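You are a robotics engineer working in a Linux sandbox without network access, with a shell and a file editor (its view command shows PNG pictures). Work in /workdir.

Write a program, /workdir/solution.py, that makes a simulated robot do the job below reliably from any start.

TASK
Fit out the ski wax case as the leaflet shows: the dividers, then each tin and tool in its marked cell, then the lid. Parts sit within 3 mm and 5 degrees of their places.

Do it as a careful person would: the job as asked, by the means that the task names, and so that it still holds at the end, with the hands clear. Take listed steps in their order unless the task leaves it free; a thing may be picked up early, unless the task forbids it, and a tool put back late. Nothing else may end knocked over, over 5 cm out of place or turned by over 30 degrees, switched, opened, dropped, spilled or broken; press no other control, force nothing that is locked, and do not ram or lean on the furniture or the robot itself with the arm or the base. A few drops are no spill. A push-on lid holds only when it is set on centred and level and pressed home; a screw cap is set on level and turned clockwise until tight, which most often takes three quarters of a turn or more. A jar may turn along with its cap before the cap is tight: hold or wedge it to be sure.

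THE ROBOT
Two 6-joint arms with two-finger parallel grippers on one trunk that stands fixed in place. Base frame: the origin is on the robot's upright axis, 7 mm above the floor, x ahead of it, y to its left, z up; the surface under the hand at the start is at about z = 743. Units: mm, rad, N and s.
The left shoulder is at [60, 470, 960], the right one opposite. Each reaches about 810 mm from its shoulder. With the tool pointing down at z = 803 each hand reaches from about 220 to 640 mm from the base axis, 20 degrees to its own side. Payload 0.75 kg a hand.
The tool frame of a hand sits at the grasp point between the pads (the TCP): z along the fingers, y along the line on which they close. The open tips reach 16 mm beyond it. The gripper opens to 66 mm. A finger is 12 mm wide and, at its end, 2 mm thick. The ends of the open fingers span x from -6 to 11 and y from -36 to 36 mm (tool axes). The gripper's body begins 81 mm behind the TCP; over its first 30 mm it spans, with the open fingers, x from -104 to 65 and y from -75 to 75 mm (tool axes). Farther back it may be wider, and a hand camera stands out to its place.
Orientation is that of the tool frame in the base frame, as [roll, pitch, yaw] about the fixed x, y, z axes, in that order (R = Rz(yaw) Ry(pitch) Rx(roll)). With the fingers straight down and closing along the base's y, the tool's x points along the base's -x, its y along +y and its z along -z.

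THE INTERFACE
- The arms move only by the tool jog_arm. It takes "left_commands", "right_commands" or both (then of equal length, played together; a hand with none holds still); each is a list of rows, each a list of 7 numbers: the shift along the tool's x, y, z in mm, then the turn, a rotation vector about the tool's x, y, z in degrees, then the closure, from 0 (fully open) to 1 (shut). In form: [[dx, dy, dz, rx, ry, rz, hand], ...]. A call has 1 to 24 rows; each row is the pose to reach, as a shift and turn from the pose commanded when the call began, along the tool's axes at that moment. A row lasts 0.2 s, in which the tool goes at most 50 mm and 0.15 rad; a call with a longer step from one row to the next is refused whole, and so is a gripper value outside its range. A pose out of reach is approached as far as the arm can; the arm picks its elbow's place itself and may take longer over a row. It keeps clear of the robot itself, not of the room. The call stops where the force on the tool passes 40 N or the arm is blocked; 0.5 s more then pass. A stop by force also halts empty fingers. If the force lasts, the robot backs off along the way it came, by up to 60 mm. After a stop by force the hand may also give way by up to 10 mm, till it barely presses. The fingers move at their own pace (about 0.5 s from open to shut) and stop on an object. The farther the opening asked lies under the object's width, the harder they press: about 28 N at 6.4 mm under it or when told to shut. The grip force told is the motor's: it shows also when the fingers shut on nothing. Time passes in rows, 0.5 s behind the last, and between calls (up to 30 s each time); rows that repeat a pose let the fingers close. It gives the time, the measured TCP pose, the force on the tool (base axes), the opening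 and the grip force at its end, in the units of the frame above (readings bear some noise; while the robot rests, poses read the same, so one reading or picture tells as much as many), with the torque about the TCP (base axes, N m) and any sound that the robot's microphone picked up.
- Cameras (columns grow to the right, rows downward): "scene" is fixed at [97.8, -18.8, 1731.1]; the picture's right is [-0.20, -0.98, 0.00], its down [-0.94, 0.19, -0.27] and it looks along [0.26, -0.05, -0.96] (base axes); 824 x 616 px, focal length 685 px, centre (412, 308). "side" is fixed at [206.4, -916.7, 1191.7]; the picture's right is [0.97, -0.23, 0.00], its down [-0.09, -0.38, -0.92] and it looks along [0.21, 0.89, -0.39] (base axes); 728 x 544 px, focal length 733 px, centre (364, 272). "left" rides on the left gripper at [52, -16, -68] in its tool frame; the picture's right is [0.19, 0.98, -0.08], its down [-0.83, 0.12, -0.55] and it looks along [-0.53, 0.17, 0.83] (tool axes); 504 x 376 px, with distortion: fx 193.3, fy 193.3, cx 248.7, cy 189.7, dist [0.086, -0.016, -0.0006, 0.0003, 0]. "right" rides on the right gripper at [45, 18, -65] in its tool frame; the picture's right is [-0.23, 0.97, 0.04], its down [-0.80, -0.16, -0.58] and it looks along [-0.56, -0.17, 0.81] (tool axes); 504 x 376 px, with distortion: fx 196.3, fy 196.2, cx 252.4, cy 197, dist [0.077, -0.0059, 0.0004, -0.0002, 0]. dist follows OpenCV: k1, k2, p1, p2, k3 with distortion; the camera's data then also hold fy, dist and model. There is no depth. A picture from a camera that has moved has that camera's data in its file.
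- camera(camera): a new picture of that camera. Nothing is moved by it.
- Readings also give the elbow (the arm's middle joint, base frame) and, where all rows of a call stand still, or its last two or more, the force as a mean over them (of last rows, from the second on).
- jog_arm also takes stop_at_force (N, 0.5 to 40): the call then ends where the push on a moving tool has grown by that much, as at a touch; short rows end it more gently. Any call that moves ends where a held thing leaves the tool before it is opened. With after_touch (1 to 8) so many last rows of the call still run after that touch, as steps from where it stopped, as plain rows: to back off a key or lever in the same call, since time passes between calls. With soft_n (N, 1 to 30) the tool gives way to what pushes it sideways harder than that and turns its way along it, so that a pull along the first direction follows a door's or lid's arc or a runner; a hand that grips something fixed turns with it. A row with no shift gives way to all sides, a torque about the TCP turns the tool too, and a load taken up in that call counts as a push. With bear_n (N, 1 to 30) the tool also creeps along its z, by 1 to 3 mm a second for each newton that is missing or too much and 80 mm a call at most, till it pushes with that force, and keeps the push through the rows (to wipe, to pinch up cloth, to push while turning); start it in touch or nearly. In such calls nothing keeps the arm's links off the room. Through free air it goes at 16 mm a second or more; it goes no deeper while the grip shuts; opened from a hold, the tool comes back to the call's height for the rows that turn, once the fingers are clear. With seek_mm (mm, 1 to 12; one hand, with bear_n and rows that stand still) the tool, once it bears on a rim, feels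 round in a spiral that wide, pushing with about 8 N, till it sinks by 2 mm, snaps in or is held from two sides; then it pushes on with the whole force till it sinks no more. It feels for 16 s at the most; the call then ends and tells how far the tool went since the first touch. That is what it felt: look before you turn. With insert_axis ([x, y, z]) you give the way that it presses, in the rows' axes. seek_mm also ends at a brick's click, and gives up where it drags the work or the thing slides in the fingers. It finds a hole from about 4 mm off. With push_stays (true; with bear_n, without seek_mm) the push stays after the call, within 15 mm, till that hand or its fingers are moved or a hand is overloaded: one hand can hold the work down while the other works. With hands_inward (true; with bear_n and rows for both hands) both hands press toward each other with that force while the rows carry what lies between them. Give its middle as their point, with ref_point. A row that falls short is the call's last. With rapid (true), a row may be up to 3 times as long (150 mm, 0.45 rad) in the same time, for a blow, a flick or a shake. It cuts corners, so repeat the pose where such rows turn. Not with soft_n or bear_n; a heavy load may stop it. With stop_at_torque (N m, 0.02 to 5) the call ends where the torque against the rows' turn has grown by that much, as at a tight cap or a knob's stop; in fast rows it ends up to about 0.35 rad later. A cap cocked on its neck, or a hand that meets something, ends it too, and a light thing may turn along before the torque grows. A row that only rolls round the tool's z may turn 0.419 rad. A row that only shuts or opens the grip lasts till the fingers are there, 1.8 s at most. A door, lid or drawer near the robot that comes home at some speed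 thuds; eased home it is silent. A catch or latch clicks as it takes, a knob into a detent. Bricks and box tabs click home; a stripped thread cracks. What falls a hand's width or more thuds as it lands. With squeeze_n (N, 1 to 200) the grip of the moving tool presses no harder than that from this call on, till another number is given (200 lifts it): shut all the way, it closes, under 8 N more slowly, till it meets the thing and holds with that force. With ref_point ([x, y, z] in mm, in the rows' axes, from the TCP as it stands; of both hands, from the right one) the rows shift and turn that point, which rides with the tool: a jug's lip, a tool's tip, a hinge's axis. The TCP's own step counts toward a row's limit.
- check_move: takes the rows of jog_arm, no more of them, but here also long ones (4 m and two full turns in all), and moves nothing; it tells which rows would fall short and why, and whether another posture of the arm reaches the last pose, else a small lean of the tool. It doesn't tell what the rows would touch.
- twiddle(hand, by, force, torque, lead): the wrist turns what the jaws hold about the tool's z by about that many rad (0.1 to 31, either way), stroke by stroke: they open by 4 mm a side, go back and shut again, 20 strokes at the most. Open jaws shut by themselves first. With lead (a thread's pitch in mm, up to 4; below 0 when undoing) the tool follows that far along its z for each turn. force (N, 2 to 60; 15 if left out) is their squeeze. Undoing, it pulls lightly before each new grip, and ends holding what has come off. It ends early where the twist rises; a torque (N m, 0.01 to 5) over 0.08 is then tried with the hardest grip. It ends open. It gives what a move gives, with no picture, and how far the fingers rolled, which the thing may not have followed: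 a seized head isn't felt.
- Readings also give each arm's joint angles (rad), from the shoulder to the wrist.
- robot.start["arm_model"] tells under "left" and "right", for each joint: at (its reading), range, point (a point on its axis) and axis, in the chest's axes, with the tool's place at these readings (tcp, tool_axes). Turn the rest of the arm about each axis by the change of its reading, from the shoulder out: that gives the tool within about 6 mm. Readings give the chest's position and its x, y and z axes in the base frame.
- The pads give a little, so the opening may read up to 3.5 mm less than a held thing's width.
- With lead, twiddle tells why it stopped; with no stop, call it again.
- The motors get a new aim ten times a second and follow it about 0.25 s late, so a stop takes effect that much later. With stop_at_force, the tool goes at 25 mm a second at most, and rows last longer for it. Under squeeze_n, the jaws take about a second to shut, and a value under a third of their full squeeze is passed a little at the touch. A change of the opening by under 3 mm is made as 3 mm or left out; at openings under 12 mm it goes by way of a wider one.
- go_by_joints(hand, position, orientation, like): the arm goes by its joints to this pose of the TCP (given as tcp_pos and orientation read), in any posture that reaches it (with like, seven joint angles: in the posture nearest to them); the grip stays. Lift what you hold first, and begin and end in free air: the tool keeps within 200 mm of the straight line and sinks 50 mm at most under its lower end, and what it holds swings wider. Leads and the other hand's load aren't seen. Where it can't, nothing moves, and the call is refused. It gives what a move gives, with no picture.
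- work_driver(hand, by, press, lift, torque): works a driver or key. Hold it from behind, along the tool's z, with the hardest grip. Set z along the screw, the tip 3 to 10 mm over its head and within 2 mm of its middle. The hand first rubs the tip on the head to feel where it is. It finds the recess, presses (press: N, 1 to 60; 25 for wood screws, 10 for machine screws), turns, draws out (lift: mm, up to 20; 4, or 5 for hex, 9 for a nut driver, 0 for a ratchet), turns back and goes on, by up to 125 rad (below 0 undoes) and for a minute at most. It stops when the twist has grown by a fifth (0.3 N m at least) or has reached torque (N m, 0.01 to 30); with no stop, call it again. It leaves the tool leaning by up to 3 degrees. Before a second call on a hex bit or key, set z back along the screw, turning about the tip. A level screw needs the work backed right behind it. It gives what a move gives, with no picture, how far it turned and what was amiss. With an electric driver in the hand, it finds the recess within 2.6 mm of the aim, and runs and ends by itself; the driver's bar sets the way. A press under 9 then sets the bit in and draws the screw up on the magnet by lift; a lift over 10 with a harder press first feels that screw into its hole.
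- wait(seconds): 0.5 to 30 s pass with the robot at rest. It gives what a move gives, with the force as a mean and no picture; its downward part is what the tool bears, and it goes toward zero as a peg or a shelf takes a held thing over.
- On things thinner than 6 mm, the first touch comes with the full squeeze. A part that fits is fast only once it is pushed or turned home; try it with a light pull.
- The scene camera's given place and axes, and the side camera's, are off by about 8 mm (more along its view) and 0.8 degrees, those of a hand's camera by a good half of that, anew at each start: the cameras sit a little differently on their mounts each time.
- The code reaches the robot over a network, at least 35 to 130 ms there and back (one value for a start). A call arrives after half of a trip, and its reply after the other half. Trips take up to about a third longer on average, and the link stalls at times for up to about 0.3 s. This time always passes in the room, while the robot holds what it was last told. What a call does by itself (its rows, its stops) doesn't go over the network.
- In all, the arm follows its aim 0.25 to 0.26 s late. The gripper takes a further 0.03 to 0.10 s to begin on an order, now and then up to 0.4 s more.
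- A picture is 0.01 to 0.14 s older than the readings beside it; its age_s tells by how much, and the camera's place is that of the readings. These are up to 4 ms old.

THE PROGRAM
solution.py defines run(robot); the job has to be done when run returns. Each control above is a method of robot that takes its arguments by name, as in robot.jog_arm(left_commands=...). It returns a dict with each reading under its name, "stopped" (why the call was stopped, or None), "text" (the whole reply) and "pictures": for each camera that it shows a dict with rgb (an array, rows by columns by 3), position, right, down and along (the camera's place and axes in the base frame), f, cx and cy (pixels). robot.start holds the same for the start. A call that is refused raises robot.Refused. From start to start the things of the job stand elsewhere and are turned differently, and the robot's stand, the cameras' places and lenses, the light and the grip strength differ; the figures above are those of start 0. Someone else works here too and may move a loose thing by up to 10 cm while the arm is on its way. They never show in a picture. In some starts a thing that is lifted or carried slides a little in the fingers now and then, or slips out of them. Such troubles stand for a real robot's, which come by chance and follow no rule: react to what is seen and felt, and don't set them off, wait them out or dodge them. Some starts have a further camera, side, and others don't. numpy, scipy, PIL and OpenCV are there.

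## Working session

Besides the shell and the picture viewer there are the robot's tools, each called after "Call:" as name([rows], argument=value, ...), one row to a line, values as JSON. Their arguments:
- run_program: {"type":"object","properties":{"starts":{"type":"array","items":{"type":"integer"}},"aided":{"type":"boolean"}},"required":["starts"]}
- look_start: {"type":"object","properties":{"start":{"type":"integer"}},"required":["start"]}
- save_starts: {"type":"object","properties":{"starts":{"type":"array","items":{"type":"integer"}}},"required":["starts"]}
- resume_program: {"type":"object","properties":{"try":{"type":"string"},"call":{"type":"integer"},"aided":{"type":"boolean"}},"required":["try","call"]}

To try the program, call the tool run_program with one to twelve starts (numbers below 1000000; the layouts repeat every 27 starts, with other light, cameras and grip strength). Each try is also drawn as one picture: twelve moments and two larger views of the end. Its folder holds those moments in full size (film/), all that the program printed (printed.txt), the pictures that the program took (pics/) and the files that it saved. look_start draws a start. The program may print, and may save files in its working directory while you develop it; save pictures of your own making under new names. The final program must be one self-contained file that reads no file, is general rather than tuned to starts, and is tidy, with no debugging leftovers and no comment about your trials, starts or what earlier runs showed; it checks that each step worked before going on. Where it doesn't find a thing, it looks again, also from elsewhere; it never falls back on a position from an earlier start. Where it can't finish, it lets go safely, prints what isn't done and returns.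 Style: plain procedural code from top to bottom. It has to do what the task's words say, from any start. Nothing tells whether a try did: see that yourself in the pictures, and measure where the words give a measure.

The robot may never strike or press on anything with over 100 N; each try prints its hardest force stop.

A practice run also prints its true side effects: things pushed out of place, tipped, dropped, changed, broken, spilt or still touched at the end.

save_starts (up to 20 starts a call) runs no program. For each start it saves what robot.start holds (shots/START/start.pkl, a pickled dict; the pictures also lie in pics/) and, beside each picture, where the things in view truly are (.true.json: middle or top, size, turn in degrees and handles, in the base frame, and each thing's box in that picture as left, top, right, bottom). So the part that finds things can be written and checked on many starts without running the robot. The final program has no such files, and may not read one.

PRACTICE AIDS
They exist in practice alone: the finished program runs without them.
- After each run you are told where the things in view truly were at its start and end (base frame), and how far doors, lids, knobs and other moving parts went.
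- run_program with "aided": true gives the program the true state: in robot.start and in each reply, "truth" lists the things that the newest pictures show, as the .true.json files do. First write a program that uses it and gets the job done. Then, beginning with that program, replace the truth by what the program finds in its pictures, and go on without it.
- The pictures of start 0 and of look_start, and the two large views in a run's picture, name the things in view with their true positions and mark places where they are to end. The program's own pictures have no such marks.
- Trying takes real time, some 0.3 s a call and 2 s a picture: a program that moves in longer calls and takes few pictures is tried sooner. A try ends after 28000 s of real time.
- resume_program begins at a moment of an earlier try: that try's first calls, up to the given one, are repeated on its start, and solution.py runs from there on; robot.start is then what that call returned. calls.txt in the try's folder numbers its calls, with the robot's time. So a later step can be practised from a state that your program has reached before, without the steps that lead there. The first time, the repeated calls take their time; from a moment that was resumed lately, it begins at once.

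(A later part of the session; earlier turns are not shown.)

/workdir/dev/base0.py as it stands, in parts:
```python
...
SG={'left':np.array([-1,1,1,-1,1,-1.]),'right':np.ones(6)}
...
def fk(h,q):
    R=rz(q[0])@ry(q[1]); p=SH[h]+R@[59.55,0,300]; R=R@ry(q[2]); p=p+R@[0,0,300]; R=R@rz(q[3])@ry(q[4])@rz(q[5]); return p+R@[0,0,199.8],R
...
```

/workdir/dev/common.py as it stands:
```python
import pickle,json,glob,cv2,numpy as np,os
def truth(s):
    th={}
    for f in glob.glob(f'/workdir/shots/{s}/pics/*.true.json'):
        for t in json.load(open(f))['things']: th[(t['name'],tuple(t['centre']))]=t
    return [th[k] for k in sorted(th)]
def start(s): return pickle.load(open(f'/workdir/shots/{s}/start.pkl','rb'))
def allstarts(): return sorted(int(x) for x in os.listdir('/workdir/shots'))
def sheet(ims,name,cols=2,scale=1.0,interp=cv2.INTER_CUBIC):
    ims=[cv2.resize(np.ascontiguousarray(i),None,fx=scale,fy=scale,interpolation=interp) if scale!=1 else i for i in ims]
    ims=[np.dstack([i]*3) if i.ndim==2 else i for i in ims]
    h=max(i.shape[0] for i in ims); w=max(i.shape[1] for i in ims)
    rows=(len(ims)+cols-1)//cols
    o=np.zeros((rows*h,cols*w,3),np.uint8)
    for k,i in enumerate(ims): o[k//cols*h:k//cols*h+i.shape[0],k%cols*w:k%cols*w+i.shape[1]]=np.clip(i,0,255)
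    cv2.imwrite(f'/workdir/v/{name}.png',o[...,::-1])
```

```bash
cd /workdir/dev; cat ../runs/006_start0/printed.txt; python3 -c "
from common import *
from base0 import *
L=pickle.load(open('../runs/006_start0/log.pkl','rb'))
np.set_printoptions(precision=1)
last=None
for e in L['log']:
    if not e['tag'].startswith('j'):
        print(e['tag'],(e['qc']-e['qm'])*1000,np.sign(e['qc']-last['qc']).astype(int) if last else '',e['pose'][0]-e['cmd'][0],e['r'][e['h']+'_contact_force'],np.abs(np.delete(e['r'][e['h']+'_joint angles'],2)*SG[e['h']]-e['qm']).max().round(4)); b=e
    last=e
for j in range(6):
    E=[e for e in L['log'] if e['tag']==f'j{j}']
    print(j,'cmd',np.array([e['qc'][j]-b['qc'][j] for e in E])*1000); print('  meas',np.array([e['qm'][j]-b['qc'][j] for e in E])*1000); print('  diff',np.array([e['qc'][j]-e['qm'][j] for e in E])*1000)
P=L['pics']
sheet([P[i]['pic']['rgb'] for i in (3,4,9,10)],'a',2,1.7)
"
```

```text
goto [  3.9 -25.6   3.6   0.7  -1.3   2.1]  [ 1.4 -1.5 -6. ] [3.7, -1.2, 1.0] 0.0013
goto [ -2.5 -27.9   5.1  -2.7  -5.   -0.2] [ 1 -1  1  0  1  1] [ 1.3  1.3 -6.1] [5.7, 0.3, 1.3] 0.003
 [  1.2  -1.  -18.1  -4.2   5.9   5.9] [ 1  1 -1  0 -1  1] [-2.8 -2.6 -5.7] [-5.0, -4.4, -1.4] 0.0025
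 [-4.2 -5.5 -9.7 -3.4 -5.  -3.6] [-1  1 -1  0 -1 -1] [-5.2 -1.  -5.6] [-5.5, -4.3, 0.1] 0.0015
 [  4.9 -54.1   6.2  -1.9   0.8   8. ] [ 1 -1  1  0 -1  1] [ -2.1  -5.3 -24.1] [5.1, 6.1, -1.5] 0.0016
 [  1.7  -2.5 -27.   -1.2  14.7   3.7] [-1  1 -1  0  1 -1] [-3.4 -3.8 -9.1] [-6.6, -5.3, -0.4] 0.0016
 [ -0.8 -38.2 -15.8   2.7  17.    0.9] [ 1 -1  1  1  1 -1] [ -3.8  -3.7 -22.2] [5.8, 6.0, -0.6] 0.0026
 [  0.9 -46.6  -1.6  -0.8  -2.7   0. ] [ 1 -1  1 -1 -1  1] [ -3.8  -4.5 -26.7] [6.3, 5.4, -1.4] 0.0019
 [ -2.1 -23.7 -17.5   6.2   2.9  -8.2] [ 1 -1 -1  1  1 -1] [ -5.   -5.6 -16.6] [-2.5, -2.8, -2.4] 0.0032
 [  1.7  -3.4 -18.4   4.2   4.   -7. ] [ 1  1 -1 -1  1 -1] [-2.1 -4.9 -6.9] [-5.1, -6.1, -0.5] 0.0019
 [ -2.5 -51.3   7.    3.5  -2.7  -3.1] [-1 -1  1  1 -1 -1] [ -4.2  -3.3 -22.4] [3.5, 5.1, -2.2] 0.0015
 [  3.1  -4.9 -18.    2.2   6.6   6.2] [ 1  1 -1 -1  1  1] [-1.2 -4.9 -7.8] [-4.4, -7.4, 0.0] 0.0014
 [ -7.  -49.    1.3   7.8  -2.7  -9.5] [-1 -1  1  1 -1 -1] [ -6.1  -2.2 -27.1] [4.6, 5.9, -1.1] 0.0015
 [  4.8 -46.6   3.1  -1.5  -0.2   0.7] [ 1 -1 -1 -1  1 -1] [ -0.8  -4.2 -21.9] [3.0, 3.3, -2.1] 0.0025
 [  2.5 -43.8   5.   -1.8  -8.5   1.8] [-1 -1  1 -1 -1 -1] [ -2.4  -4.2 -18.6] [4.0, 5.4, -1.1] 0.0018
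 [-0.4 -7.5 -5.5 -1.3 -3.6  2.2] [-1  1 -1 -1  1 -1] [-2.8 -2.3 -5.1] [-5.4, -4.6, 0.9] 0.0013
 [  4.6  -4.6 -17.8   0.    6.4   6.4] [ 1  1 -1 -1  1  1] [-1.2 -5.  -7.4] [-4.8, -4.9, 0.2] 0.001
 [ 0.5 -6.9 -9.4 -0.2 -2.5  9.2] [-1  1 -1  1  1  1] [-2.8 -2.9 -6.2] [-1.7, -0.5, 1.0] 0.0026
 [  0.2 -47.9   5.7   1.8  -5.7   9. ] [-1 -1  1  1 -1  1] [ -3.   -3.3 -20.4] [5.0, 5.3, -2.2] 0.0019
 [ -1.9 -43.5   6.    0.2 -12.7  -0.5] [-1 -1  1  1 -1 -1] [ -5.4  -3.4 -17.5] [4.4, 4.8, -1.8] 0.002
 [  3.8   4.2 -29.6   0.3  12.3   2.8] [ 1  1 -1 -1  1  1] [-3.  -6.3 -5.9] [-5.1, -4.4, 0.3] 0.0018
 [ -3.5 -18.  -15.2  -0.7   2.3  -2.6] [-1 -1 -1  1  1 -1] [ -5.5  -2.5 -13.6] [-4.4, -3.2, -1.4] 0.0016
wait [ -3.5 -18.  -15.2  -0.7   2.3  -2.6] [0 0 0 0 0 0] [ -5.5  -2.5 -13.6] [-5.4, -3.7, -1.0] 0.0016
0 cmd [  4.   8.  16.  24.  32.  40.  36.  28.  20.  12.   4.  -4. -12. -20.   0.]
  meas [  3.5   5.   11.8  21.2  28.1  35.8  35.8  29.5  23.1  15.5   7.5  -1.7  -9.8 -18.1  -5.3]
  diff [ 0.5  3.   4.2  2.8  3.9  4.2  0.2 -1.5 -3.1 -3.5 -3.5 -2.3 -2.2 -1.9  5.3]
1 cmd [  4.   8.  16.  24.  32.  40.  36.  28.  20.  12.   4.  -4. -12. -20.   0.]
  meas [18.3 18.3 17.2 28.8 33.5 40.6 42.5 42.1 42.1 42.7 43.  41.8 38.4 28.3 28. ]
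  diff [-14.3 -10.3  -1.2  -4.8  -1.5  -0.6  -6.5 -14.1 -22.1 -30.7 -39.  -45.8 -50.4 -48.3 -28. ]
2 cmd [  4.   8.  16.  24.  32.  40.  36.  28.  20.  12.   4.  -4. -12. -20.   0.]
  meas [ 13.8  11.9  16.1  19.6  31.1  45.2  43.9  41.   31.6  23.7  11.7   2.5  -1.8 -11.3   0.9]
  diff [ -9.8  -3.9  -0.1   4.4   0.9  -5.2  -7.9 -13.  -11.6 -11.7  -7.7  -6.5 -10.2  -8.7  -0.9]
3 cmd [  4.   8.  16.  24.  32.  40.  36.  28.  20.  12.   4.  -4. -12. -20.  -0.]
  meas [ -2.1   5.1  17.1  17.1  30.6  41.9  41.1  29.7  24.5  14.1  10.4   1.3  -6.9 -16.7  -3.2]
  diff [ 6.1  2.9 -1.1  6.9  1.4 -1.9 -5.1 -1.7 -4.5 -2.1 -6.4 -5.3 -5.1 -3.3  3.2]
4 cmd [  4.   8.  16.  24.  32.  40.  36.  28.  20.  12.   4.  -4. -12. -20.   0.]
  meas [-1.2  2.2  4.9 10.8 22.6 33.  34.7 30.2 20.3 10.9  5.6  0.6 -4.8 -8.3 -3.1]
  diff [  5.2   5.8  11.1  13.2   9.4   7.    1.3  -2.2  -0.3   1.1  -1.6  -4.6  -7.2 -11.7   3.1]
5 cmd [  4.   8.  16.  24.  32.  40.  36.  28.  20.  12.   4.  -4. -12. -20.   0.]
  meas [  2.    6.4  11.   17.3  27.1  34.4  34.4  30.   23.2  17.8  10.5   5.1 -12.2 -18.9  -1.5]
  diff [ 2.   1.6  5.   6.7  4.9  5.6  1.6 -2.  -3.2 -5.8 -6.5 -9.1  0.2 -1.1  1.5]
```

View /workdir/v/a.png

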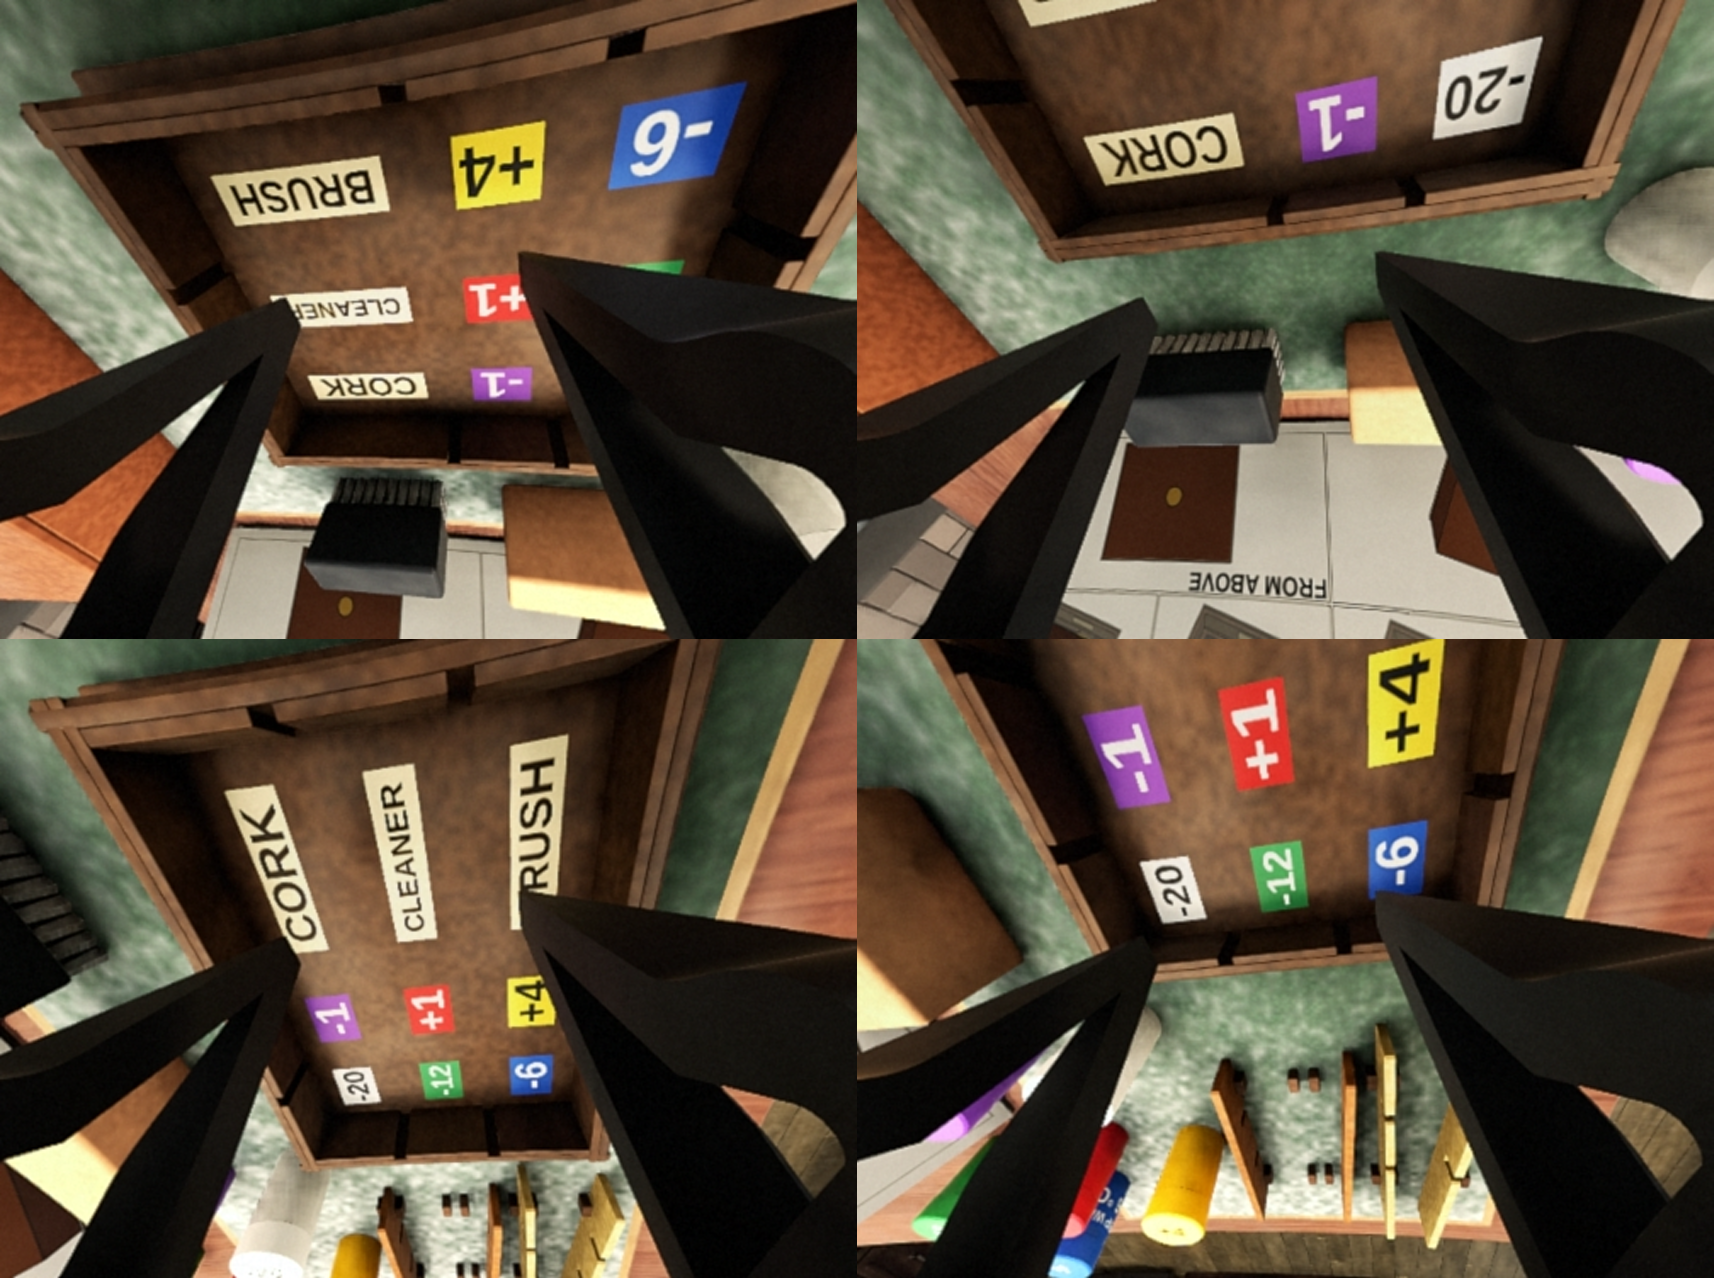

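```bash
cd /workdir/dev; python3 -c "
from common import *
from base0 import *
L=pickle.load(open('../runs/006_start0/log.pkl','rb'))
np.set_printoptions(precision=1,floatmode='fixed')
b=[e for e in L['log'] if e['tag']=='wait'][0]
for e in L['log']:
    if e['tag'] in('j0','j1','j5'):
        print(e['tag'],(e['qc']-b['qc'])[int(e['tag'][1])].round(3),(e['qm']-b['qc'])*1000,(np.delete(e['r']['right_joint angles'],2)-e['qm'])*1000,e['pose'][0]-e['cmd'][0],e['r']['left_tcp_pos'])
for p in L['pics'][20:26]:
    c=p['pic'];r=p['r'];R=Rot.from_euler('xyz',r['right_orientation']).as_matrix()
    print((R.T@(c['position']-r['right_tcp_pos'])).round(2).tolist(),(R.T@c['along']).round(4).tolist(),c['age_s'])
"
```

```text
j0 0.004 [ 3.5 18.0 15.2  0.7 -2.3  2.6] [ 0.7  1.4 -1.6 -0.7  0.7 -0.4] [ -4.1  -4.0 -13.6] [330.2, 419.2, 993.5]
j0 0.008 [ 5.0 17.6 15.7 -0.0 -3.1  1.2] [-0.8  1.9 -2.1  0.0  1.5 -1.0] [ -3.1  -5.0 -13.5] [330.2, 419.2, 993.5]
j0 0.016 [11.8 18.9 14.3  0.7 -2.3  0.7] [ 1.4  0.5 -0.7 -0.7  0.7 -0.6] [ -2.6  -5.3 -13.8] [330.2, 419.2, 993.5]
j0 0.024 [21.2 18.1 15.1  0.7 -2.3  1.2] [-0.1  1.4 -1.5 -0.7  0.7 -1.1] [ -3.2  -4.9 -13.6] [330.2, 419.2, 993.5]
j0 0.032 [28.1 18.4 13.1 -0.7 -2.1  1.5] [ 0.0  1.0 -0.5  0.7  0.4 -1.4] [ -2.2  -5.2 -13.2] [330.2, 419.2, 993.5]
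j0 0.04 [35.8 17.1 14.8  0.0 -3.1  2.0] [-0.7  2.4 -2.1 -0.0  1.5 -1.8] [ -2.2  -5.3 -13.0] [330.2, 419.2, 993.5]
j0 0.036 [35.8 17.1 14.8  0.0 -3.1  2.0] [-0.7  2.4 -2.1 -0.0  1.5 -1.8] [ -3.7  -3.8 -13.0] [330.2, 419.2, 993.5]
j0 0.028 [29.5 18.4 13.1 -0.1 -2.7 -2.2] [ 0.6  1.0 -0.5  0.1  1.1 -0.6] [ -4.1  -3.0 -13.2] [330.2, 419.2, 993.5]
j0 0.02 [23.1 18.2 13.4 -0.8 -2.2 -1.5] [ 0.1  1.2 -0.7  0.8  0.6 -1.4] [ -4.7  -2.6 -13.2] [330.1, 419.2, 993.5]
j0 0.012 [15.5 18.2 13.4 -0.8 -2.2 -0.1] [-1.3  1.2 -0.8  0.8  0.6 -2.8] [ -4.9  -2.4 -13.2] [330.1, 419.2, 993.5]
j0 0.004 [ 7.5 18.1 13.7 -0.8 -2.3 -1.0] [-0.4  1.4 -1.1  0.8  0.7 -1.8] [ -5.0  -2.4 -13.2] [330.1, 419.2, 993.5]
j0 -0.004 [-1.7 18.8 12.0 -0.8 -1.4 -0.1] [-1.1  0.7  0.6  0.8 -0.2 -2.8] [ -4.4  -2.7 -13.1] [330.1, 419.2, 993.5]
j0 -0.012 [-9.8 17.9 13.0 -0.1 -2.1 -1.4] [-0.0  1.6 -2.4  0.1  0.5 -1.4] [ -4.5  -2.6 -12.9] [330.1, 419.2, 993.5]
j0 -0.02 [-18.1  17.8  13.7   0.7  -3.5  -2.9] [ 1.2  1.6 -3.1 -0.7  1.9  0.0] [ -4.5  -2.5 -13.1] [330.1, 419.2, 993.5]
j0 0.0 [-5.3 18.9 11.4  0.7 -2.3 -2.1] [ 0.4  0.5 -0.8 -0.7  0.6 -0.8] [ -1.7  -5.1 -13.0] [330.1, 419.2, 993.5]
j1 0.004 [-3.6 18.3 12.6 -0.7 -4.3 -2.0] [ 0.8  1.2 -2.0 -1.3  2.6  1.1] [ -1.7  -4.4 -10.9] [330.1, 419.2, 993.5]
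j1 0.008 [-2.0 18.3 11.5 -0.7 -0.4  1.6] [ 1.1  1.1 -0.9  0.7  0.8 -1.5] [-2.4 -3.8 -8.5] [330.1, 419.2, 993.5]
j1 0.016 [-2.0 17.2 13.4 -0.6 -4.0  1.6] [ 1.2  2.2 -2.8  0.6  2.4 -1.5] [-1.6 -3.1 -4.4] [330.1, 419.2, 993.5]
j1 0.024 [-1.7 28.8 13.0 -1.2  0.3  1.8] [ 0.8  2.7 -2.4 -0.8  3.0 -1.7] [-2.5 -3.8 -6.1] [330.1, 419.2, 993.5]
j1 0.032 [-1.7 33.5  8.1 -1.8 -4.4  2.1] [ 0.9 -0.1  2.5 -0.2 -1.2 -1.9] [-0.4 -2.1 -3.0] [330.1, 419.2, 993.5]
j1 0.04 [-1.7 40.6 11.4 -1.3 -7.1  1.8] [ 0.9  0.8 -0.8 -0.7  1.5 -1.6] [-0.8 -2.3 -3.5] [330.1, 419.2, 993.5]
j1 0.036 [-1.9 42.5 10.9  0.1 -5.6  1.1] [ 1.0  1.0 -0.3 -2.1  1.9 -1.0] [-1.5 -2.7 -6.4] [330.1, 419.2, 993.5]
j1 0.028 [-1.2 42.1 11.4 -0.7 -3.5  2.0] [ 0.3  1.4 -0.8  0.7  1.9 -1.9] [ -2.6  -3.4 -10.4] [330.1, 419.2, 993.5]
j1 0.02 [-1.2 42.1 11.4 -0.7 -3.5  2.0] [ 0.3  1.4 -0.8  0.7  1.9 -1.9] [ -3.2  -4.0 -14.5] [330.1, 419.2, 993.5]
j1 0.012 [-1.6 42.7  9.8  0.0 -3.3  1.4] [ 0.7  0.7 -1.2 -0.0  1.7 -1.2] [ -3.5  -4.3 -18.6] [330.1, 419.2, 993.5]
j1 0.004 [-1.3 43.0 10.1 -0.7 -4.5  1.9] [ 0.5  0.5  0.5  0.7 -1.1 -1.8] [ -3.9  -4.8 -22.9] [330.1, 419.2, 993.5]
j1 -0.004 [-1.6 41.8 11.8  2.3 -5.0  1.6] [-1.2 -0.4 -1.2  0.7  1.4 -1.5] [ -5.0  -5.1 -27.0] [330.1, 419.2, 993.5]
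j1 -0.012 [-2.0 38.4 12.3  0.7  0.7  0.7] [-0.8  2.1 -1.7  1.3  0.6 -0.5] [ -5.8  -6.6 -29.4] [330.1, 419.2, 993.5]
j1 -0.02 [-2.1 28.3 10.3 -1.1  0.7  1.5] [-0.8 -0.8  0.3  1.1 -0.3 -1.3] [ -4.7  -6.2 -27.9] [330.1, 419.2, 993.5]
j1 0.0 [-2.9 28.0 11.3  2.1 -7.0 -0.2] [ 0.0 -0.6 -0.7 -0.1  0.4  0.4] [ -2.7  -4.0 -17.7] [330.1, 419.2, 993.5]
j5 0.004 [-0.1 27.3  6.9 -2.3 -3.5  2.0] [-0.7  0.1 -1.3  0.3  1.9 -1.8] [ -2.6  -3.1 -16.1] [330.1, 419.2, 993.4]
j5 0.008 [-0.6 27.8  6.5 -2.2 -0.7  6.4] [-0.3 -0.3 -0.9  0.2  1.1 -0.3] [ -2.8  -3.6 -16.2] [330.1, 419.2, 993.4]
j5 0.016 [-0.2 27.0  8.0 -2.8 -2.1 11.0] [-0.6  0.5 -2.4  0.8  2.4 -1.8] [ -2.9  -3.6 -16.2] [330.1, 419.2, 993.4]
j5 0.024 [-0.6 27.5  7.0 -1.8 -0.9 17.3] [-0.3 -0.1 -1.4 -0.2  1.3 -1.1] [ -2.9  -3.6 -16.2] [330.1, 419.2, 993.4]
j5 0.032 [-0.2 28.4  5.0 -3.0  1.6 27.1] [-0.7 -1.0  0.6  1.0 -1.3 -1.9] [ -2.9  -3.6 -16.1] [330.1, 419.2, 993.4]
j5 0.04 [-0.5 28.1  6.0 -2.0  0.3 34.4] [-0.3 -0.6 -0.4 -0.0  0.1 -0.2] [ -2.9  -3.6 -16.2] [330.1, 419.2, 993.4]
j5 0.036 [-0.5 28.1  6.0 -2.0  0.3 34.4] [-0.3 -0.6 -0.4 -0.0  0.1 -0.2] [ -2.9  -3.6 -16.2] [330.1, 419.2, 993.4]
j5 0.028 [-0.2 28.6  5.1 -2.9  1.4 30.0] [-0.6 -1.1  0.5  0.9 -1.0 -1.8] [ -2.9  -3.6 -16.2] [330.1, 419.2, 993.4]
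j5 0.02 [-0.1 28.5  5.1 -3.1  1.3 23.2] [-0.7 -1.1  0.5  1.1 -1.0 -0.0] [ -2.9  -3.6 -16.2] [330.1, 419.2, 993.4]
j5 0.012 [-0.3 28.0  6.1 -2.6  0.2 17.8] [-0.5 -0.6 -0.5  0.6  1.1 -1.6] [ -2.9  -3.6 -16.2] [330.1, 419.2, 993.4]
j5 0.004 [-0.5 27.5  7.0 -2.1 -0.9 10.5] [-0.3 -0.1 -1.4  0.1  2.3 -1.3] [ -2.9  -3.6 -16.2] [330.1, 419.2, 993.4]
j5 -0.004 [-0.7 27.4  6.9 -1.6  1.4  5.1] [-0.1  0.0 -1.3 -0.4  1.9  1.1] [ -3.2  -3.9 -16.1] [330.1, 419.2, 993.4]
j5 -0.012 [ -0.6  27.5   6.2   2.4  -0.7 -12.2] [-0.2 -0.1 -0.6 -0.4  2.1  0.4] [ -3.3  -2.9 -16.0] [330.1, 419.2, 993.4]
j5 -0.02 [ -0.4  27.3   6.7   2.1  -0.9 -18.9] [-0.4  0.2 -1.1 -0.1  2.3  0.1] [ -3.4  -2.9 -16.0] [330.1, 419.2, 993.4]
j5 0.0 [-0.5 29.2  3.6 -2.5  0.8 -1.5] [-0.4 -1.7  2.0  0.5 -0.5 -1.3] [ -2.5  -3.3 -16.1] [330.1, 419.2, 993.4]
[46.16, 18.01, -63.74] [-0.5611, -0.1659, 0.811] 0.035
[46.16, 18.01, -63.84] [-0.5611, -0.1658, 0.811] 0.038
[45.98, 17.86, -64.14] [-0.5612, -0.1654, 0.811] 0.021
[46.02, 18.16, -63.92] [-0.5607, -0.165, 0.8114] 0.031
[45.89, 17.88, -64.13] [-0.5604, -0.1654, 0.8116] 0.03
[45.89, 17.86, -64.23] [-0.5606, -0.1647, 0.8116] 0.034
```

```bash
cd /workdir/dev; python3 -c "
from common import *
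from base0 import *
L=pickle.load(open('../runs/006_start0/log.pkl','rb'))
np.set_printoptions(precision=0,floatmode='fixed')
b=[e for e in L['log'] if e['tag']=='wait'][0]
Q=lambda e:np.delete(e['r']['right_joint angles'],2)
for j in range(6):
    E=[e for e in L['log'] if e['tag']==f'j{j}']
    if j==0:print(j,'cmd ',np.array([e['qc'][j]-b['qc'][j] for e in E])*1000)
    print(j,'meas',np.array([Q(e)[j]-b['qc'][j] for e in E])*1000); print('  diff',np.array([e['qc'][j]-Q(e)[j] for e in E])*1000)
np.set_printoptions(precision=2)
d=np.array([np.r_[fk('right',Q(e))[0]-e['pose'][0],Rot.from_matrix(fk('right',Q(e))[1].T@e['pose'][1]).as_rotvec()*1000] for e in L['log'][2:]])
print(d.mean(0),d.std(0))
# rectified views of the case
P=L['pics']
def rect(c,z,x0,x1,y0,y1,res):
    X,Y=np.meshgrid(np.arange(x1,x0,-res),np.arange(y1,y0,-res),indexing='ij')
    W=np.stack([X,Y,X*0+z],-1)-c['position']; v=W@np.array([c['right'],c['down'],c['along']]).T
    a=v[...,0]/v[...,2];b=v[...,1]/v[...,2];r2=a*a+b*b;k=1+c['dist'][0]*r2+c['dist'][1]*r2*r2
    return cv2.remap(c['rgb'],(a*k*c['f']+c['cx']).astype('f'),(b*k*c['fy']+c['cy']).astype('f'),cv2.INTER_CUBIC)
sheet([rect(P[i]['pic'],756,270,530,-270,40,0.4) for i in (2,6)],'a',2)
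"
```

```text
0 cmd  [  4.   8.  16.  24.  32.  40.  36.  28.  20.  12.   4.  -4. -12. -20.   0.]
0 meas [  4.   4.  13.  21.  28.  35.  35.  30.  23.  14.   7.  -3. -10. -17.  -5.]
  diff [-0.  4.  3.  3.  4.  5.  1. -2. -3. -2. -3. -1. -2. -3.  5.]
1 meas [19. 19. 19. 31. 33. 41. 43. 43. 43. 43. 43. 41. 40. 27. 27.]
  diff [-15. -11.  -3.  -7.  -1.  -1.  -7. -15. -23. -31. -39. -45. -52. -47. -27.]
2 meas [ 11.  13.  16.  20.  32.  42.  44.  41.  30.  20.  11.   2.  -3. -13.   1.]
  diff [ -7.  -5.   0.   4.   0.  -2.  -8. -13. -10.  -8.  -7.  -6.  -9.  -7.  -1.]
3 meas [ -2.   5.  17.  19.  30.  42.  42.  31.  26.  16.  12.   2.  -7. -16.  -3.]
  diff [ 6.  3. -1.  5.  2. -2. -6. -3. -6. -4. -8. -6. -5. -4.  3.]
4 meas [ 0.  1.  5. 14. 24. 33. 36. 29. 22. 12.  7.  0. -4. -7. -4.]
  diff [  4.   7.  11.  10.   8.   7.  -0.  -1.  -2.  -0.  -3.  -4.  -8. -13.   4.]
5 meas [  0.   6.   9.  16.  25.  34.  34.  28.  23.  16.   9.   6. -12. -19.  -3.]
  diff [  4.   2.   7.   8.   7.   6.   2.  -0.  -3.  -4.  -5. -10.  -0.  -1.   3.]
[ 0.05 -0.04  0.08 -0.04 -0.69  0.95] [0.26 0.24 0.40 1.04 0.85 1.03]
```

View /workdir/v/a.png

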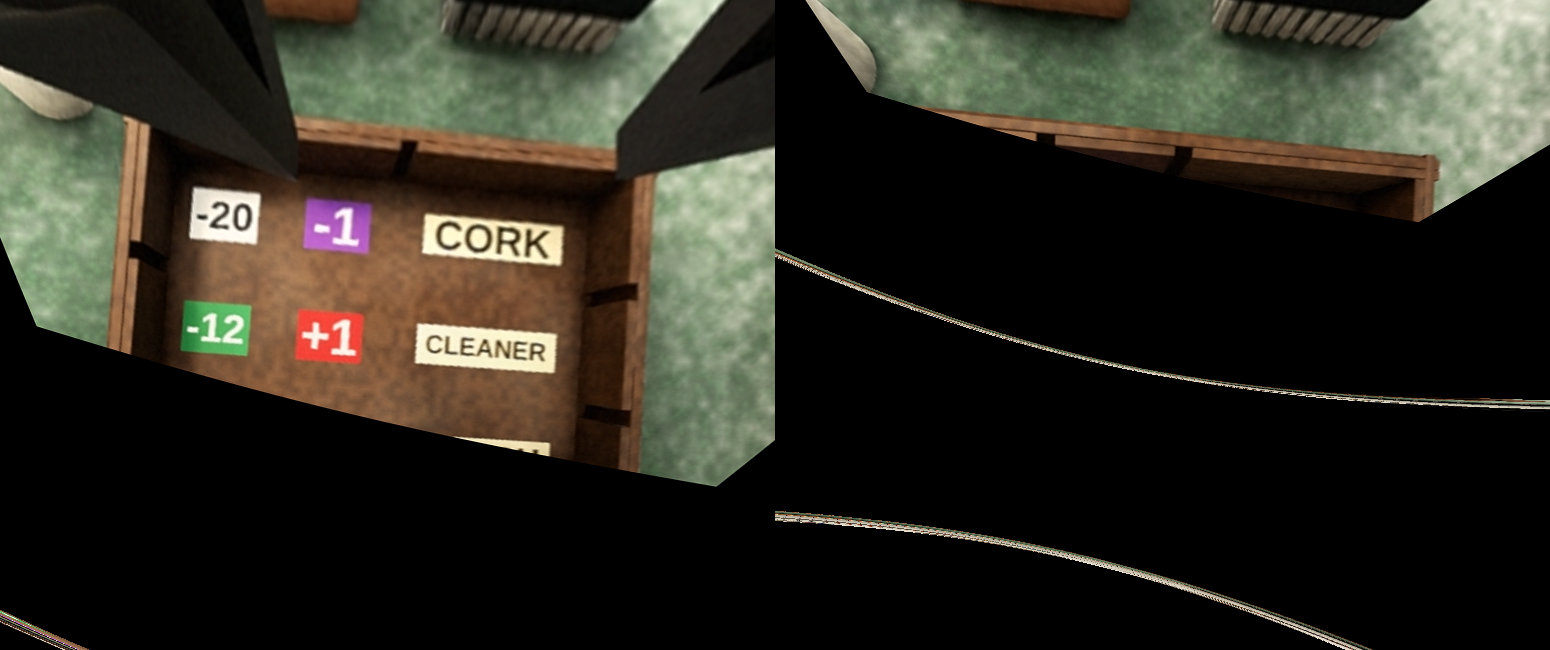

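```bash
cd /workdir/dev; cat > vis0.py <<'E'
import numpy as np, cv2
from scipy.spatial.transform import Rotation as Rot
from scipy.ndimage import gaussian_filter1d
def pose(R=np.eye(3),p=(0,0,0)):
    T=np.eye(4);T[:3,:3]=R;T[:3,3]=p;return T
def twist(v): return pose(Rot.from_rotvec(v[3:]).as_matrix(),v[:3])
def untwist(T): return np.r_[T[:3,3],Rot.from_matrix(T[:3,:3]).as_rotvec()]
inv=np.linalg.inv
def app(T,p): return np.asarray(p,float)@T[:3,:3].T+T[:3,3]
def campose(c):
    u,_,v=np.linalg.svd(np.array([c['right'],c['down'],c['along']]).T); return pose(u@v,c['position'])
def project(c,v):
    z=np.maximum(v[...,2],1e-3);a=v[...,0]/z;b=v[...,1]/z
    if 'dist' in c:
        k1,k2,p1,p2=c['dist'][:4]; r2=np.minimum(a*a+b*b,3.0);k=1+k1*r2+k2*r2*r2
        a,b=a*k+2*p1*a*b+p2*(r2+2*a*a),b*k+p1*(r2+2*b*b)+2*p2*a*b
    return np.stack([a*c['f']+c['cx'],b*c.get('fy',c['f'])+c['cy']],-1)
def sample(img,px,interp=cv2.INTER_LINEAR):
    px=np.clip(px,-1e4,1e4).astype('f'); return cv2.remap(img,px[...,0],px[...,1],interp)
def rect(c,T,z,x0,x1,y0,y1,res):
    X,Y=np.meshgrid(np.arange(x0,x1,res),np.arange(y1,y0,-res))
    return sample(c['rgb'],project(c,app(T,np.stack([X,Y,X*0+z],-1))),cv2.INTER_CUBIC)
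def edges(c,T,P,N,r,thr=8):
    img=c['rgb'].astype('f'); v=app(T,P); px=project(c,v)
    t=project(c,app(T,P+np.cross(N,[0,0,1])*.1))-px; n=t[:,::-1]*[1,-1]; n/=np.linalg.norm(n,axis=1)[:,None]+1e-12
    n*=np.sign(((project(c,app(T,P+N*.1))-px)*n).sum(1))[:,None]
    s=np.arange(-r-1,r+1.01,.25)
    pr=sum(sample(img,px[:,None]+n[:,None]*s[:,None]+n[:,None,::-1]*[k,-k]) for k in(-1,0,1))/3
    g=gaussian_filter1d(pr,3,axis=1,order=1)*4
    m=np.linalg.norm(g,axis=2)
    i=(m*np.exp(-.5*(s/r/1.2)**2))[:,4:-4].argmax(1)+4; k=np.arange(len(P))
    for _ in range(3): i=np.clip(i+np.where(m[k,i+1]>m[k,i],1,np.where(m[k,i-1]>m[k,i],-1,0)),1,len(s)-2)
    a,b,d=m[k,i-1],m[k,i],m[k,i+1]; off=s[i]+.25*.5*(a-d)/(a-2*b+d-1e-9)
    ok=(b>thr)&(b>=a)&(b>=d)&(v[:,2]>10)&(px>r+2).all(1)&(px<np.array(img.shape[1::-1])-r-3).all(1)&((v[:,:2]**2).sum(1)<2.9*v[:,2]**2)
    return px+n*off[:,None],n,ok,pr[:,0],pr[:,-1]
def rectedges(x,y,w,h,z,n=10):
    P=[];N=[];u=(np.arange(n)+.5)/n*1.7-.85
    for s in(-1,1):
        P+=[[x+s*w/2,y+a*h/2,z] for a in u];N+=[[s,0,0]]*n
        P+=[[x+a*w/2,y+s*h/2,z] for a in u];N+=[[0,s,0]]*n
    return np.array(P,float),np.array(N,float)
E
cat > ba1.py <<'E'
from common import *
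from vis0 import *
from scipy.optimize import least_squares
np.set_printoptions(suppress=True,precision=2,linewidth=200)
L=pickle.load(open('../runs/006_start0/log.pkl','rb'));V=[p for p in L['pics'] if p['cam']=='right']
C=pose(Rot.from_euler('z',-90,degrees=True).as_matrix(),[399,-116,751])
def model(m):
    E=[rectedges(x,y*m[0],w,h,5) for y in(-1,0,1) for x,w,h in((-63.5,m[2],m[3]),(-63.5+44.5,m[2],m[3]),(m[1],m[4],m[5]))]
    return np.vstack([e[0] for e in E]),np.vstack([e[1] for e in E])
m=np.array([44.5,44.5,26,20,55,16.])
def fmask(vs):
    g=np.max([v['pic']['rgb'].max(2) for v in vs],0); return cv2.dilate((g<95).astype('u1'),np.ones((15,15),'u1'))>0
mo=fmask(V[:19]); mc=np.zeros_like(mo); mc[140:]=1
P,N=model(m);Ts=[];obs=[]
for k,v in enumerate(V):
    c=v['pic'];T0=inv(campose(c))@C; M=mo if k<19 else mc
    best=None
    inits=[twist([dx,dy,0,0,0,-.06]) for dx in(-8,0,8) for dy in(-8,0,8)] if k<20 else [corr]
    for I in inits:
        T=T0@I
        for r in(14,10,7,4,2,2):
            q,n,ok,_,_=edges(c,T,P,N,r,15); ok&=~sample(M.astype('u1'),q[None],cv2.INTER_NEAREST)[0].astype(bool)
            if ok.sum()<10: break
            f=lambda x:np.r_[((project(c,app(T@twist(x),P[ok]))-q[ok])*n[ok]).sum(1),x/[3,3,1,.01,.01,.02]*r/10]
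            s=least_squares(f,np.zeros(6),loss='cauchy',f_scale=r/5,x_scale=[1,1,1,.01,.01,.01]);T=T@twist(s.x)
        else:
            sc=(abs(s.fun)<.7).sum()
            if best is None or sc>best[0]: best=(sc,T,q,n,ok,s.fun)
    if best is None or best[0]<50: print(k,'none');Ts.append(None);obs.append(None);continue
    T=best[1];corr=inv(T0)@T;Ts.append(T);obs.append(best[2:5])
    if k<21:print(k,best[0],best[4].sum(),np.median(abs(best[5])).round(2),untwist(corr)*[1,1,1,57.3,57.3,57.3])
idx=[k for k in range(20) if Ts[k] is not None]
def f(x):
    P,_=model(x[:6]);o=[]
    for i,k in enumerate(idx):
        q,n,ok=obs[k];c=dict(V[k]['pic']);c['cx']+=x[7];c['cy']+=x[8];c['f']+=x[9];c['fy']+=x[9]
        o.append(((project(c,app(Ts[k]@twist(x[10+6*i:16+6*i]),P[ok]))-q[ok])*n[ok]).sum(1)+x[6])
    return np.concatenate(o)
s=least_squares(f,np.r_[m,np.zeros(4+6*len(idx))],loss='cauchy',f_scale=.3,x_scale='jac')
print(s.x[:10],np.median(abs(s.fun)))
pickle.dump(Ts,open('Ts.pkl','wb'))
E
time python3 ba1.py
```

```text
0 291 343 0.18 [-6.43 -7.83  0.95 -2.49  1.68 -3.96]
1 223 245 0.18 [-5.6  -5.17  1.41 -1.66  1.92 -4.22]
2 206 252 0.13 [ 0.84 -4.33 -0.77 -1.46  2.43 -4.84]
3 118 127 0.14 [-6.86 -3.75  2.24 -1.3   2.06 -4.09]
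4 196 226 0.23 [-0.23 -5.93  2.51 -2.04  1.02 -4.47]
5 none
6 262 311 0.19 [-2.76 -3.22 -0.86 -1.23  2.76 -4.39]
7 250 276 0.12 [-6.65 -2.66 -2.3  -0.95  3.15 -4.27]
8 278 319 0.24 [-2.17  2.64  1.07 -0.97  3.54 -4.69]
9 227 221 0.09 [-5.06 -4.9  -4.11 -1.31  3.3  -4.1 ]
10 126 120 0.06 [-5.69 -3.38 -0.54 -1.55  2.39 -4.99]
11 274 303 0.1 [-7.91 -3.07 -2.77 -1.26  3.43 -4.47]
12 206 240 0.1 [-7.8  -3.72 -2.2  -1.6   3.23 -4.67]
13 256 302 0.1 [-10.31  -2.63  -0.71  -1.31   3.43  -4.55]
14 249 275 0.13 [-6.97 -2.36 -2.25 -0.97  3.2  -4.25]
15 219 240 0.19 [-5.75 -4.91  1.6  -1.55  1.86 -4.23]
16 118 136 0.15 [-7.53 -5.27 -4.9  -1.82 -5.78 -4.52]
17 94 88 0.08 [-4.03 -1.32  2.56 -1.16  2.87 -5.01]
18 306 323 0.16 [-7.07 -9.8  -1.33 -1.63  2.52 -4.45]
19 189 215 0.15 [-5.51 -5.21  1.31 -1.37  1.85 -4.16]
20 189 215 0.15 [-5.52 -5.21  1.38 -1.35  1.85 -4.16]
[44.5  44.71 25.65 19.72 57.13 15.83  0.26 -0.17 -0.71 -0.44] 0.07175600625762503
real	0m15.148s
user	0m17.592s
sys	0m0.116s
```

```bash
cd /workdir/dev; cat > ba2.py <<'E'
from common import *
from vis0 import *
import sys
from scipy.optimize import least_squares
np.set_printoptions(suppress=True,precision=2,linewidth=200)
L=pickle.load(open('../runs/006_start0/log.pkl','rb'));V=[p for p in L['pics'] if p['cam']=='right']
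Ts=pickle.load(open('Ts.pkl','rb'));Ts[16]=None
for v in V: v['pic']['cx']-=.5;v['pic']['cy']-=.5
def model(m):
    E=[rectedges(*a,5) for a in m.reshape(9,4)]
    return np.vstack([e[0] for e in E]),np.vstack([e[1] for e in E])
m0=np.array([[x,y*44.5,w,h] for y in(-1,0,1) for x,w,h in((-63.6,25.7,19.8),(-19.1,25.7,19.8),(44.5,57.2,15.8))]).ravel()
g=np.max([v['pic']['rgb'].max(2) for v in V[:19]],0); mo=cv2.dilate((g<95).astype('u1'),np.ones((15,15),'u1'));mc=mo*0;mc[140:]=1
idx=[k for k in range(20) if Ts[k] is not None]
for gam in (1,2.2):
    P,N=model(m0);obs={}
    for k,v in enumerate(V):
        if Ts[k] is None: continue
        c=dict(v['pic']);c['rgb']=255*(c['rgb']/255.)**gam;T=Ts[k]
        for r in(4,2,2):
            q,n,ok,_,_=edges(c,T,P,N,r,15); ok&=~sample(mo if k<19 else mc,q[None],cv2.INTER_NEAREST)[0].astype(bool)
            s=least_squares(lambda x:((project(c,app(T@twist(x),P[ok]))-q[ok])*n[ok]).sum(1),np.zeros(6),loss='cauchy',f_scale=r/5,x_scale='jac');T=T@twist(s.x)
        Ts[k]=T;obs[k]=q,n,ok
    def f(x):
        P,_=model(x[4:40]);o=[(x[4:40]-m0)*.1]
        for i,k in enumerate(idx):
            q,n,ok=obs[k];c=dict(V[k]['pic']);c['cx']+=x[1];c['cy']+=x[2];c['f']+=x[3];c['fy']+=x[3]
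            o.append(((project(c,app(Ts[k]@twist(x[40+6*i:46+6*i]),P[ok]))-q[ok])*n[ok]).sum(1)+x[0])
        return np.concatenate(o)
    s=least_squares(f,np.r_[np.zeros(4),m0,np.zeros(6*len(idx))],loss='cauchy',f_scale=.3,x_scale='jac',max_nfev=25)
    print(gam,s.x[:4],np.median(abs(s.fun)));print(s.x[4:40].reshape(3,12))
pickle.dump(Ts,open('Ts2.pkl','wb'))
C=pose(Rot.from_euler('z',-90,degrees=True).as_matrix(),[399,-116,751])
from base0 import fk
for k,v in enumerate(V):
    if Ts[k] is None: continue
    q=np.delete(v['r']['right_joint angles'],2);p,R=fk('right',q);H=pose(R,v['r']['right_tcp_pos'])
    if k==0: M=inv(H)@campose(v['pic'])
    Ht=C@inv(Ts[k])@inv(M)
    print(k,v['tag'],q,Ht[:3,3]-H[:3,3],Rot.from_matrix(Ht[:3,:3]@R.T).as_rotvec()*57.3)
sheet([rect(V[k]['pic'],Ts[k],31.6,-110,110,-90,90,.27) for k in (2,8,3,13)],'a')
E
time python3 ba2.py
```

```text
1 [0.26 0.19 0.16 0.06] 0.06259076506684086
[[-63.64 -44.42  25.68  19.76 -19.17 -44.47  25.65  19.72  44.54 -44.49  57.24  15.78]
 [-63.62   0.01  25.58  19.65 -19.12  -0.02  25.6   19.67  44.57  -0.03  57.29  15.81]
 [-63.62  44.51  25.71  19.8  -19.14  44.46  25.58  19.65  44.6   44.44  57.29  15.84]]
2.2 [0.07 0.19 0.27 0.  ] 0.07182297255293235
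[[-63.64 -44.46  25.4   19.54 -19.17 -44.48  25.72  19.77  44.58 -44.49  57.25  15.78]
 [-63.62   0.03  25.55  19.69 -19.16   0.04  25.7   19.8   44.6   -0.02  57.34  15.84]
 [-63.63  44.5   25.68  19.74 -19.16  44.42  25.48  19.44  44.62  44.45  57.32  15.83]]
0  [0.81 0.52 1.32 0.   1.32 0.8 ] [3.36 0.78 0.3 ] [-2.61 -1.5   3.93]
1  [0.75 0.69 1.23 0.   1.25 0.75] [3.12 1.83 0.28] [-2.94 -1.1   4.2 ]
2  [0.83 0.64 1.49 0.   1.06 0.83] [3.22 1.31 0.1 ] [-2.52 -1.3   4.86]
3  [0.7  0.83 1.05 0.   1.28 0.69] [2.24 2.58 0.72] [-2.99 -1.1   4.06]
4  [0.74 0.74 1.22 0.29 1.55 0.69] [ 3.43 -0.67 -2.38] [-2.07 -1.25  4.4 ]
6  [ 0.83  0.65  1.34 -0.01  1.2   0.05] [0.6  1.04 0.03] [-2.76 -1.41  4.41]
7  [ 0.85  0.68  1.25 -0.    1.24 -0.71] [-1.39 -0.9   0.21] [-3.38 -1.64  4.14]
8  [ 0.77  0.63  1.51 -0.01  1.05 -0.8 ] [-0.86 -0.7   0.66] [-3.14 -0.95  4.79]
9  [ 0.9   0.84  1.06 -0.    1.26 -0.68] [-1.62 -1.    0.11] [-3.21 -1.72  4.14]
10  [ 0.81  0.65  1.4   0.39  0.86 -0.97] [-5.82 -2.16 -3.36] [-2.82 -1.56  5.07]
11  [ 0.88  0.61  1.38  0.    1.19 -1.47] [-0.32 -4.38  0.45] [-3.24 -1.6   4.54]
12  [ 0.88  0.52  1.57  0.    1.1  -2.22] [ 2.8  -6.12  0.75] [-2.87 -1.4   4.66]
13  [ 0.81  0.64  1.43  0.    1.1  -2.3 ] [ 1.83 -5.04  0.74] [-3.17 -1.29  4.58]
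14  [ 0.85  0.68  1.25  0.    1.23 -0.72] [-1.61 -0.84  0.21] [-3.34 -1.67  4.17]
15  [0.75 0.69 1.23 0.   1.25 0.74] [2.66 2.15 0.28] [-2.89 -1.31  4.14]
17  [0.69 0.53 1.68 0.   0.99 2.26] [ 6.81 -2.44  0.97] [-2.41 -1.13  5.11]
18  [0.84 0.68 1.34 0.   1.13 2.41] [ 5.83 -2.5   0.57] [-2.87 -1.46  4.44]
19 f [0.75 0.69 1.22 0.   1.27 0.75] [3.06 1.82 0.28] [-2.85 -1.08  4.08]
20 j0 [0.75 0.69 1.22 0.   1.27 0.75] [3.12 1.82 0.29] [-2.85 -1.05  4.08]
21 j0 [0.76 0.69 1.22 0.   1.27 0.75] [2.79 1.61 0.58] [-2.8  -1.18  4.04]
22 j0 [0.79 0.69 1.22 0.   1.27 0.75] [3.11 1.95 0.09] [-2.86 -1.17  4.15]
23 j0 [0.77 0.69 1.22 0.   1.27 0.75] [3.14 1.54 0.48] [-2.83 -1.26  4.05]
24 j0 [0.76 0.69 1.22 0.   1.27 0.75] [2.96 2.02 0.37] [-2.95 -1.23  4.09]
25 j0 [0.73 0.69 1.21 0.   1.27 0.75] [3.01 1.89 0.5 ] [-2.94 -1.17  4.07]
26 j0 [0.74 0.69 1.21 0.   1.27 0.75] [2.54 2.13 0.4 ] [-2.92 -1.1   4.19]
27 j1 [ 0.75  0.69  1.21 -0.    1.27  0.75] [2.86 1.89 0.41] [-2.92 -1.08  4.15]
28 j1 [0.75 0.69 1.21 0.   1.27 0.75] [3.1  1.8  0.23] [-2.89 -1.2   4.11]
29 j1 [ 0.75  0.71  1.21 -0.    1.26  0.75] [3.14 2.01 0.21] [-2.89 -1.08  4.14]
30 j1 [0.75 0.71 1.21 0.   1.27 0.75] [3.32 1.67 0.43] [-2.78 -1.04  4.15]
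31 j1 [0.75 0.71 1.21 0.   1.26 0.75] [3.27 1.81 0.33] [-2.9  -0.97  4.16]
32 j1 [0.75 0.7  1.21 0.   1.27 0.75] [3.03 2.02 0.17] [-2.94 -1.03  4.24]
33 j1 [0.75 0.7  1.21 0.   1.26 0.75] [3.02 2.17 0.19] [-3.02 -1.08  4.28]
34 j2 [0.75 0.7  1.21 0.   1.26 0.75] [3.04 2.01 0.21] [-2.92 -0.95  4.23]
35 j2 [0.75 0.7  1.22 0.   1.27 0.75] [2.89 2.05 0.4 ] [-3.01 -1.08  4.24]
36 j2 [ 0.75  0.7   1.24 -0.    1.27  0.75] [3.64 1.84 0.29] [-2.8 -0.8  4.3]
37 j2 [0.75 0.7  1.23 0.   1.27 0.75] [3.37 1.82 0.39] [-2.97 -0.9   4.29]
38 j2 [0.75 0.7  1.21 0.   1.28 0.75] [3.27 1.83 0.37] [-2.96 -0.96  4.22]
39 j2 [0.75 0.7  1.19 0.   1.28 0.75] [2.78 2.36 0.34] [-3.01 -1.24  4.17]
40 j2 [0.75 0.7  1.2  0.   1.27 0.75] [2.37 2.03 0.2 ] [-3.08 -1.31  4.16]
41 j3 [ 0.75  0.7   1.21 -0.    1.27  0.75] [2.93 1.85 0.52] [-2.9  -1.19  4.12]
42 j3 [0.75 0.7  1.21 0.02 1.27 0.75] [2.85 1.91 0.04] [-2.9  -1.1   4.13]
43 j3 [0.75 0.7  1.21 0.04 1.27 0.75] [2.93 1.52 0.05] [-2.8  -1.11  4.24]
44 j3 [0.75 0.7  1.21 0.03 1.27 0.75] [2.79 1.57 0.26] [-2.9  -1.21  4.21]
45 j3 [0.75 0.7  1.21 0.01 1.27 0.75] [3.04 1.66 0.13] [-2.92 -1.05  4.22]
46 j3 [ 0.75  0.7   1.21 -0.02  1.27  0.75] [2.9  1.87 0.56] [-2.88 -1.19  4.14]
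47 j3 [ 0.75  0.7   1.21 -0.    1.27  0.75] [2.78 2.01 0.17] [-2.92 -1.23  4.25]
48 j4 [ 0.75  0.7   1.21 -0.    1.27  0.75] [2.74 1.91 0.18] [-2.92 -1.27  4.16]
49 j4 [0.75 0.7  1.21 0.   1.28 0.75] [3.03 1.8  0.09] [-2.92 -1.05  4.16]
50 j4 [0.75 0.7  1.21 0.   1.3  0.75] [2.99 1.8  0.47] [-2.93 -1.09  4.12]
51 j4 [0.75 0.7  1.21 0.   1.29 0.75] [3.59 2.06 0.41] [-2.91 -1.02  4.13]
52 j4 [0.75 0.7  1.21 0.   1.28 0.75] [3.32 2.07 0.36] [-2.83 -1.08  4.14]
53 j4 [0.75 0.7  1.21 0.   1.26 0.75] [3.13 1.84 0.34] [-2.82 -1.2   4.15]
54 j4 [ 0.75  0.7   1.21 -0.    1.27  0.75] [3.04 1.92 0.4 ] [-3.02 -1.16  4.13]
55 j5 [ 0.75  0.7   1.21 -0.    1.27  0.75] [2.94 1.92 0.39] [-2.98 -1.26  4.14]
56 j5 [ 0.75  0.7   1.21 -0.    1.27  0.76] [2.98 2.04 0.54] [-2.99 -1.2   4.15]
57 j5 [ 0.75  0.7   1.21 -0.    1.27  0.78] [3.26 2.1  0.46] [-3.03 -1.09  4.2 ]
58 j5 [ 0.75  0.7   1.21 -0.    1.27  0.77] [3.11 1.99 0.55] [-2.96 -1.15  4.22]
59 j5 [ 0.75  0.7   1.21 -0.    1.27  0.76] [3.06 1.95 0.54] [-2.93 -1.16  4.16]
60 j5 [0.75 0.7  1.21 0.   1.27 0.73] [2.87 1.75 0.35] [-2.9  -1.13  4.19]
61 j5 [ 0.75  0.7   1.21 -0.    1.27  0.75] [2.89 1.86 0.45] [-2.91 -1.16  4.18]
real	0m7.364s
user	0m10.106s
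sys	0m0.275s
```

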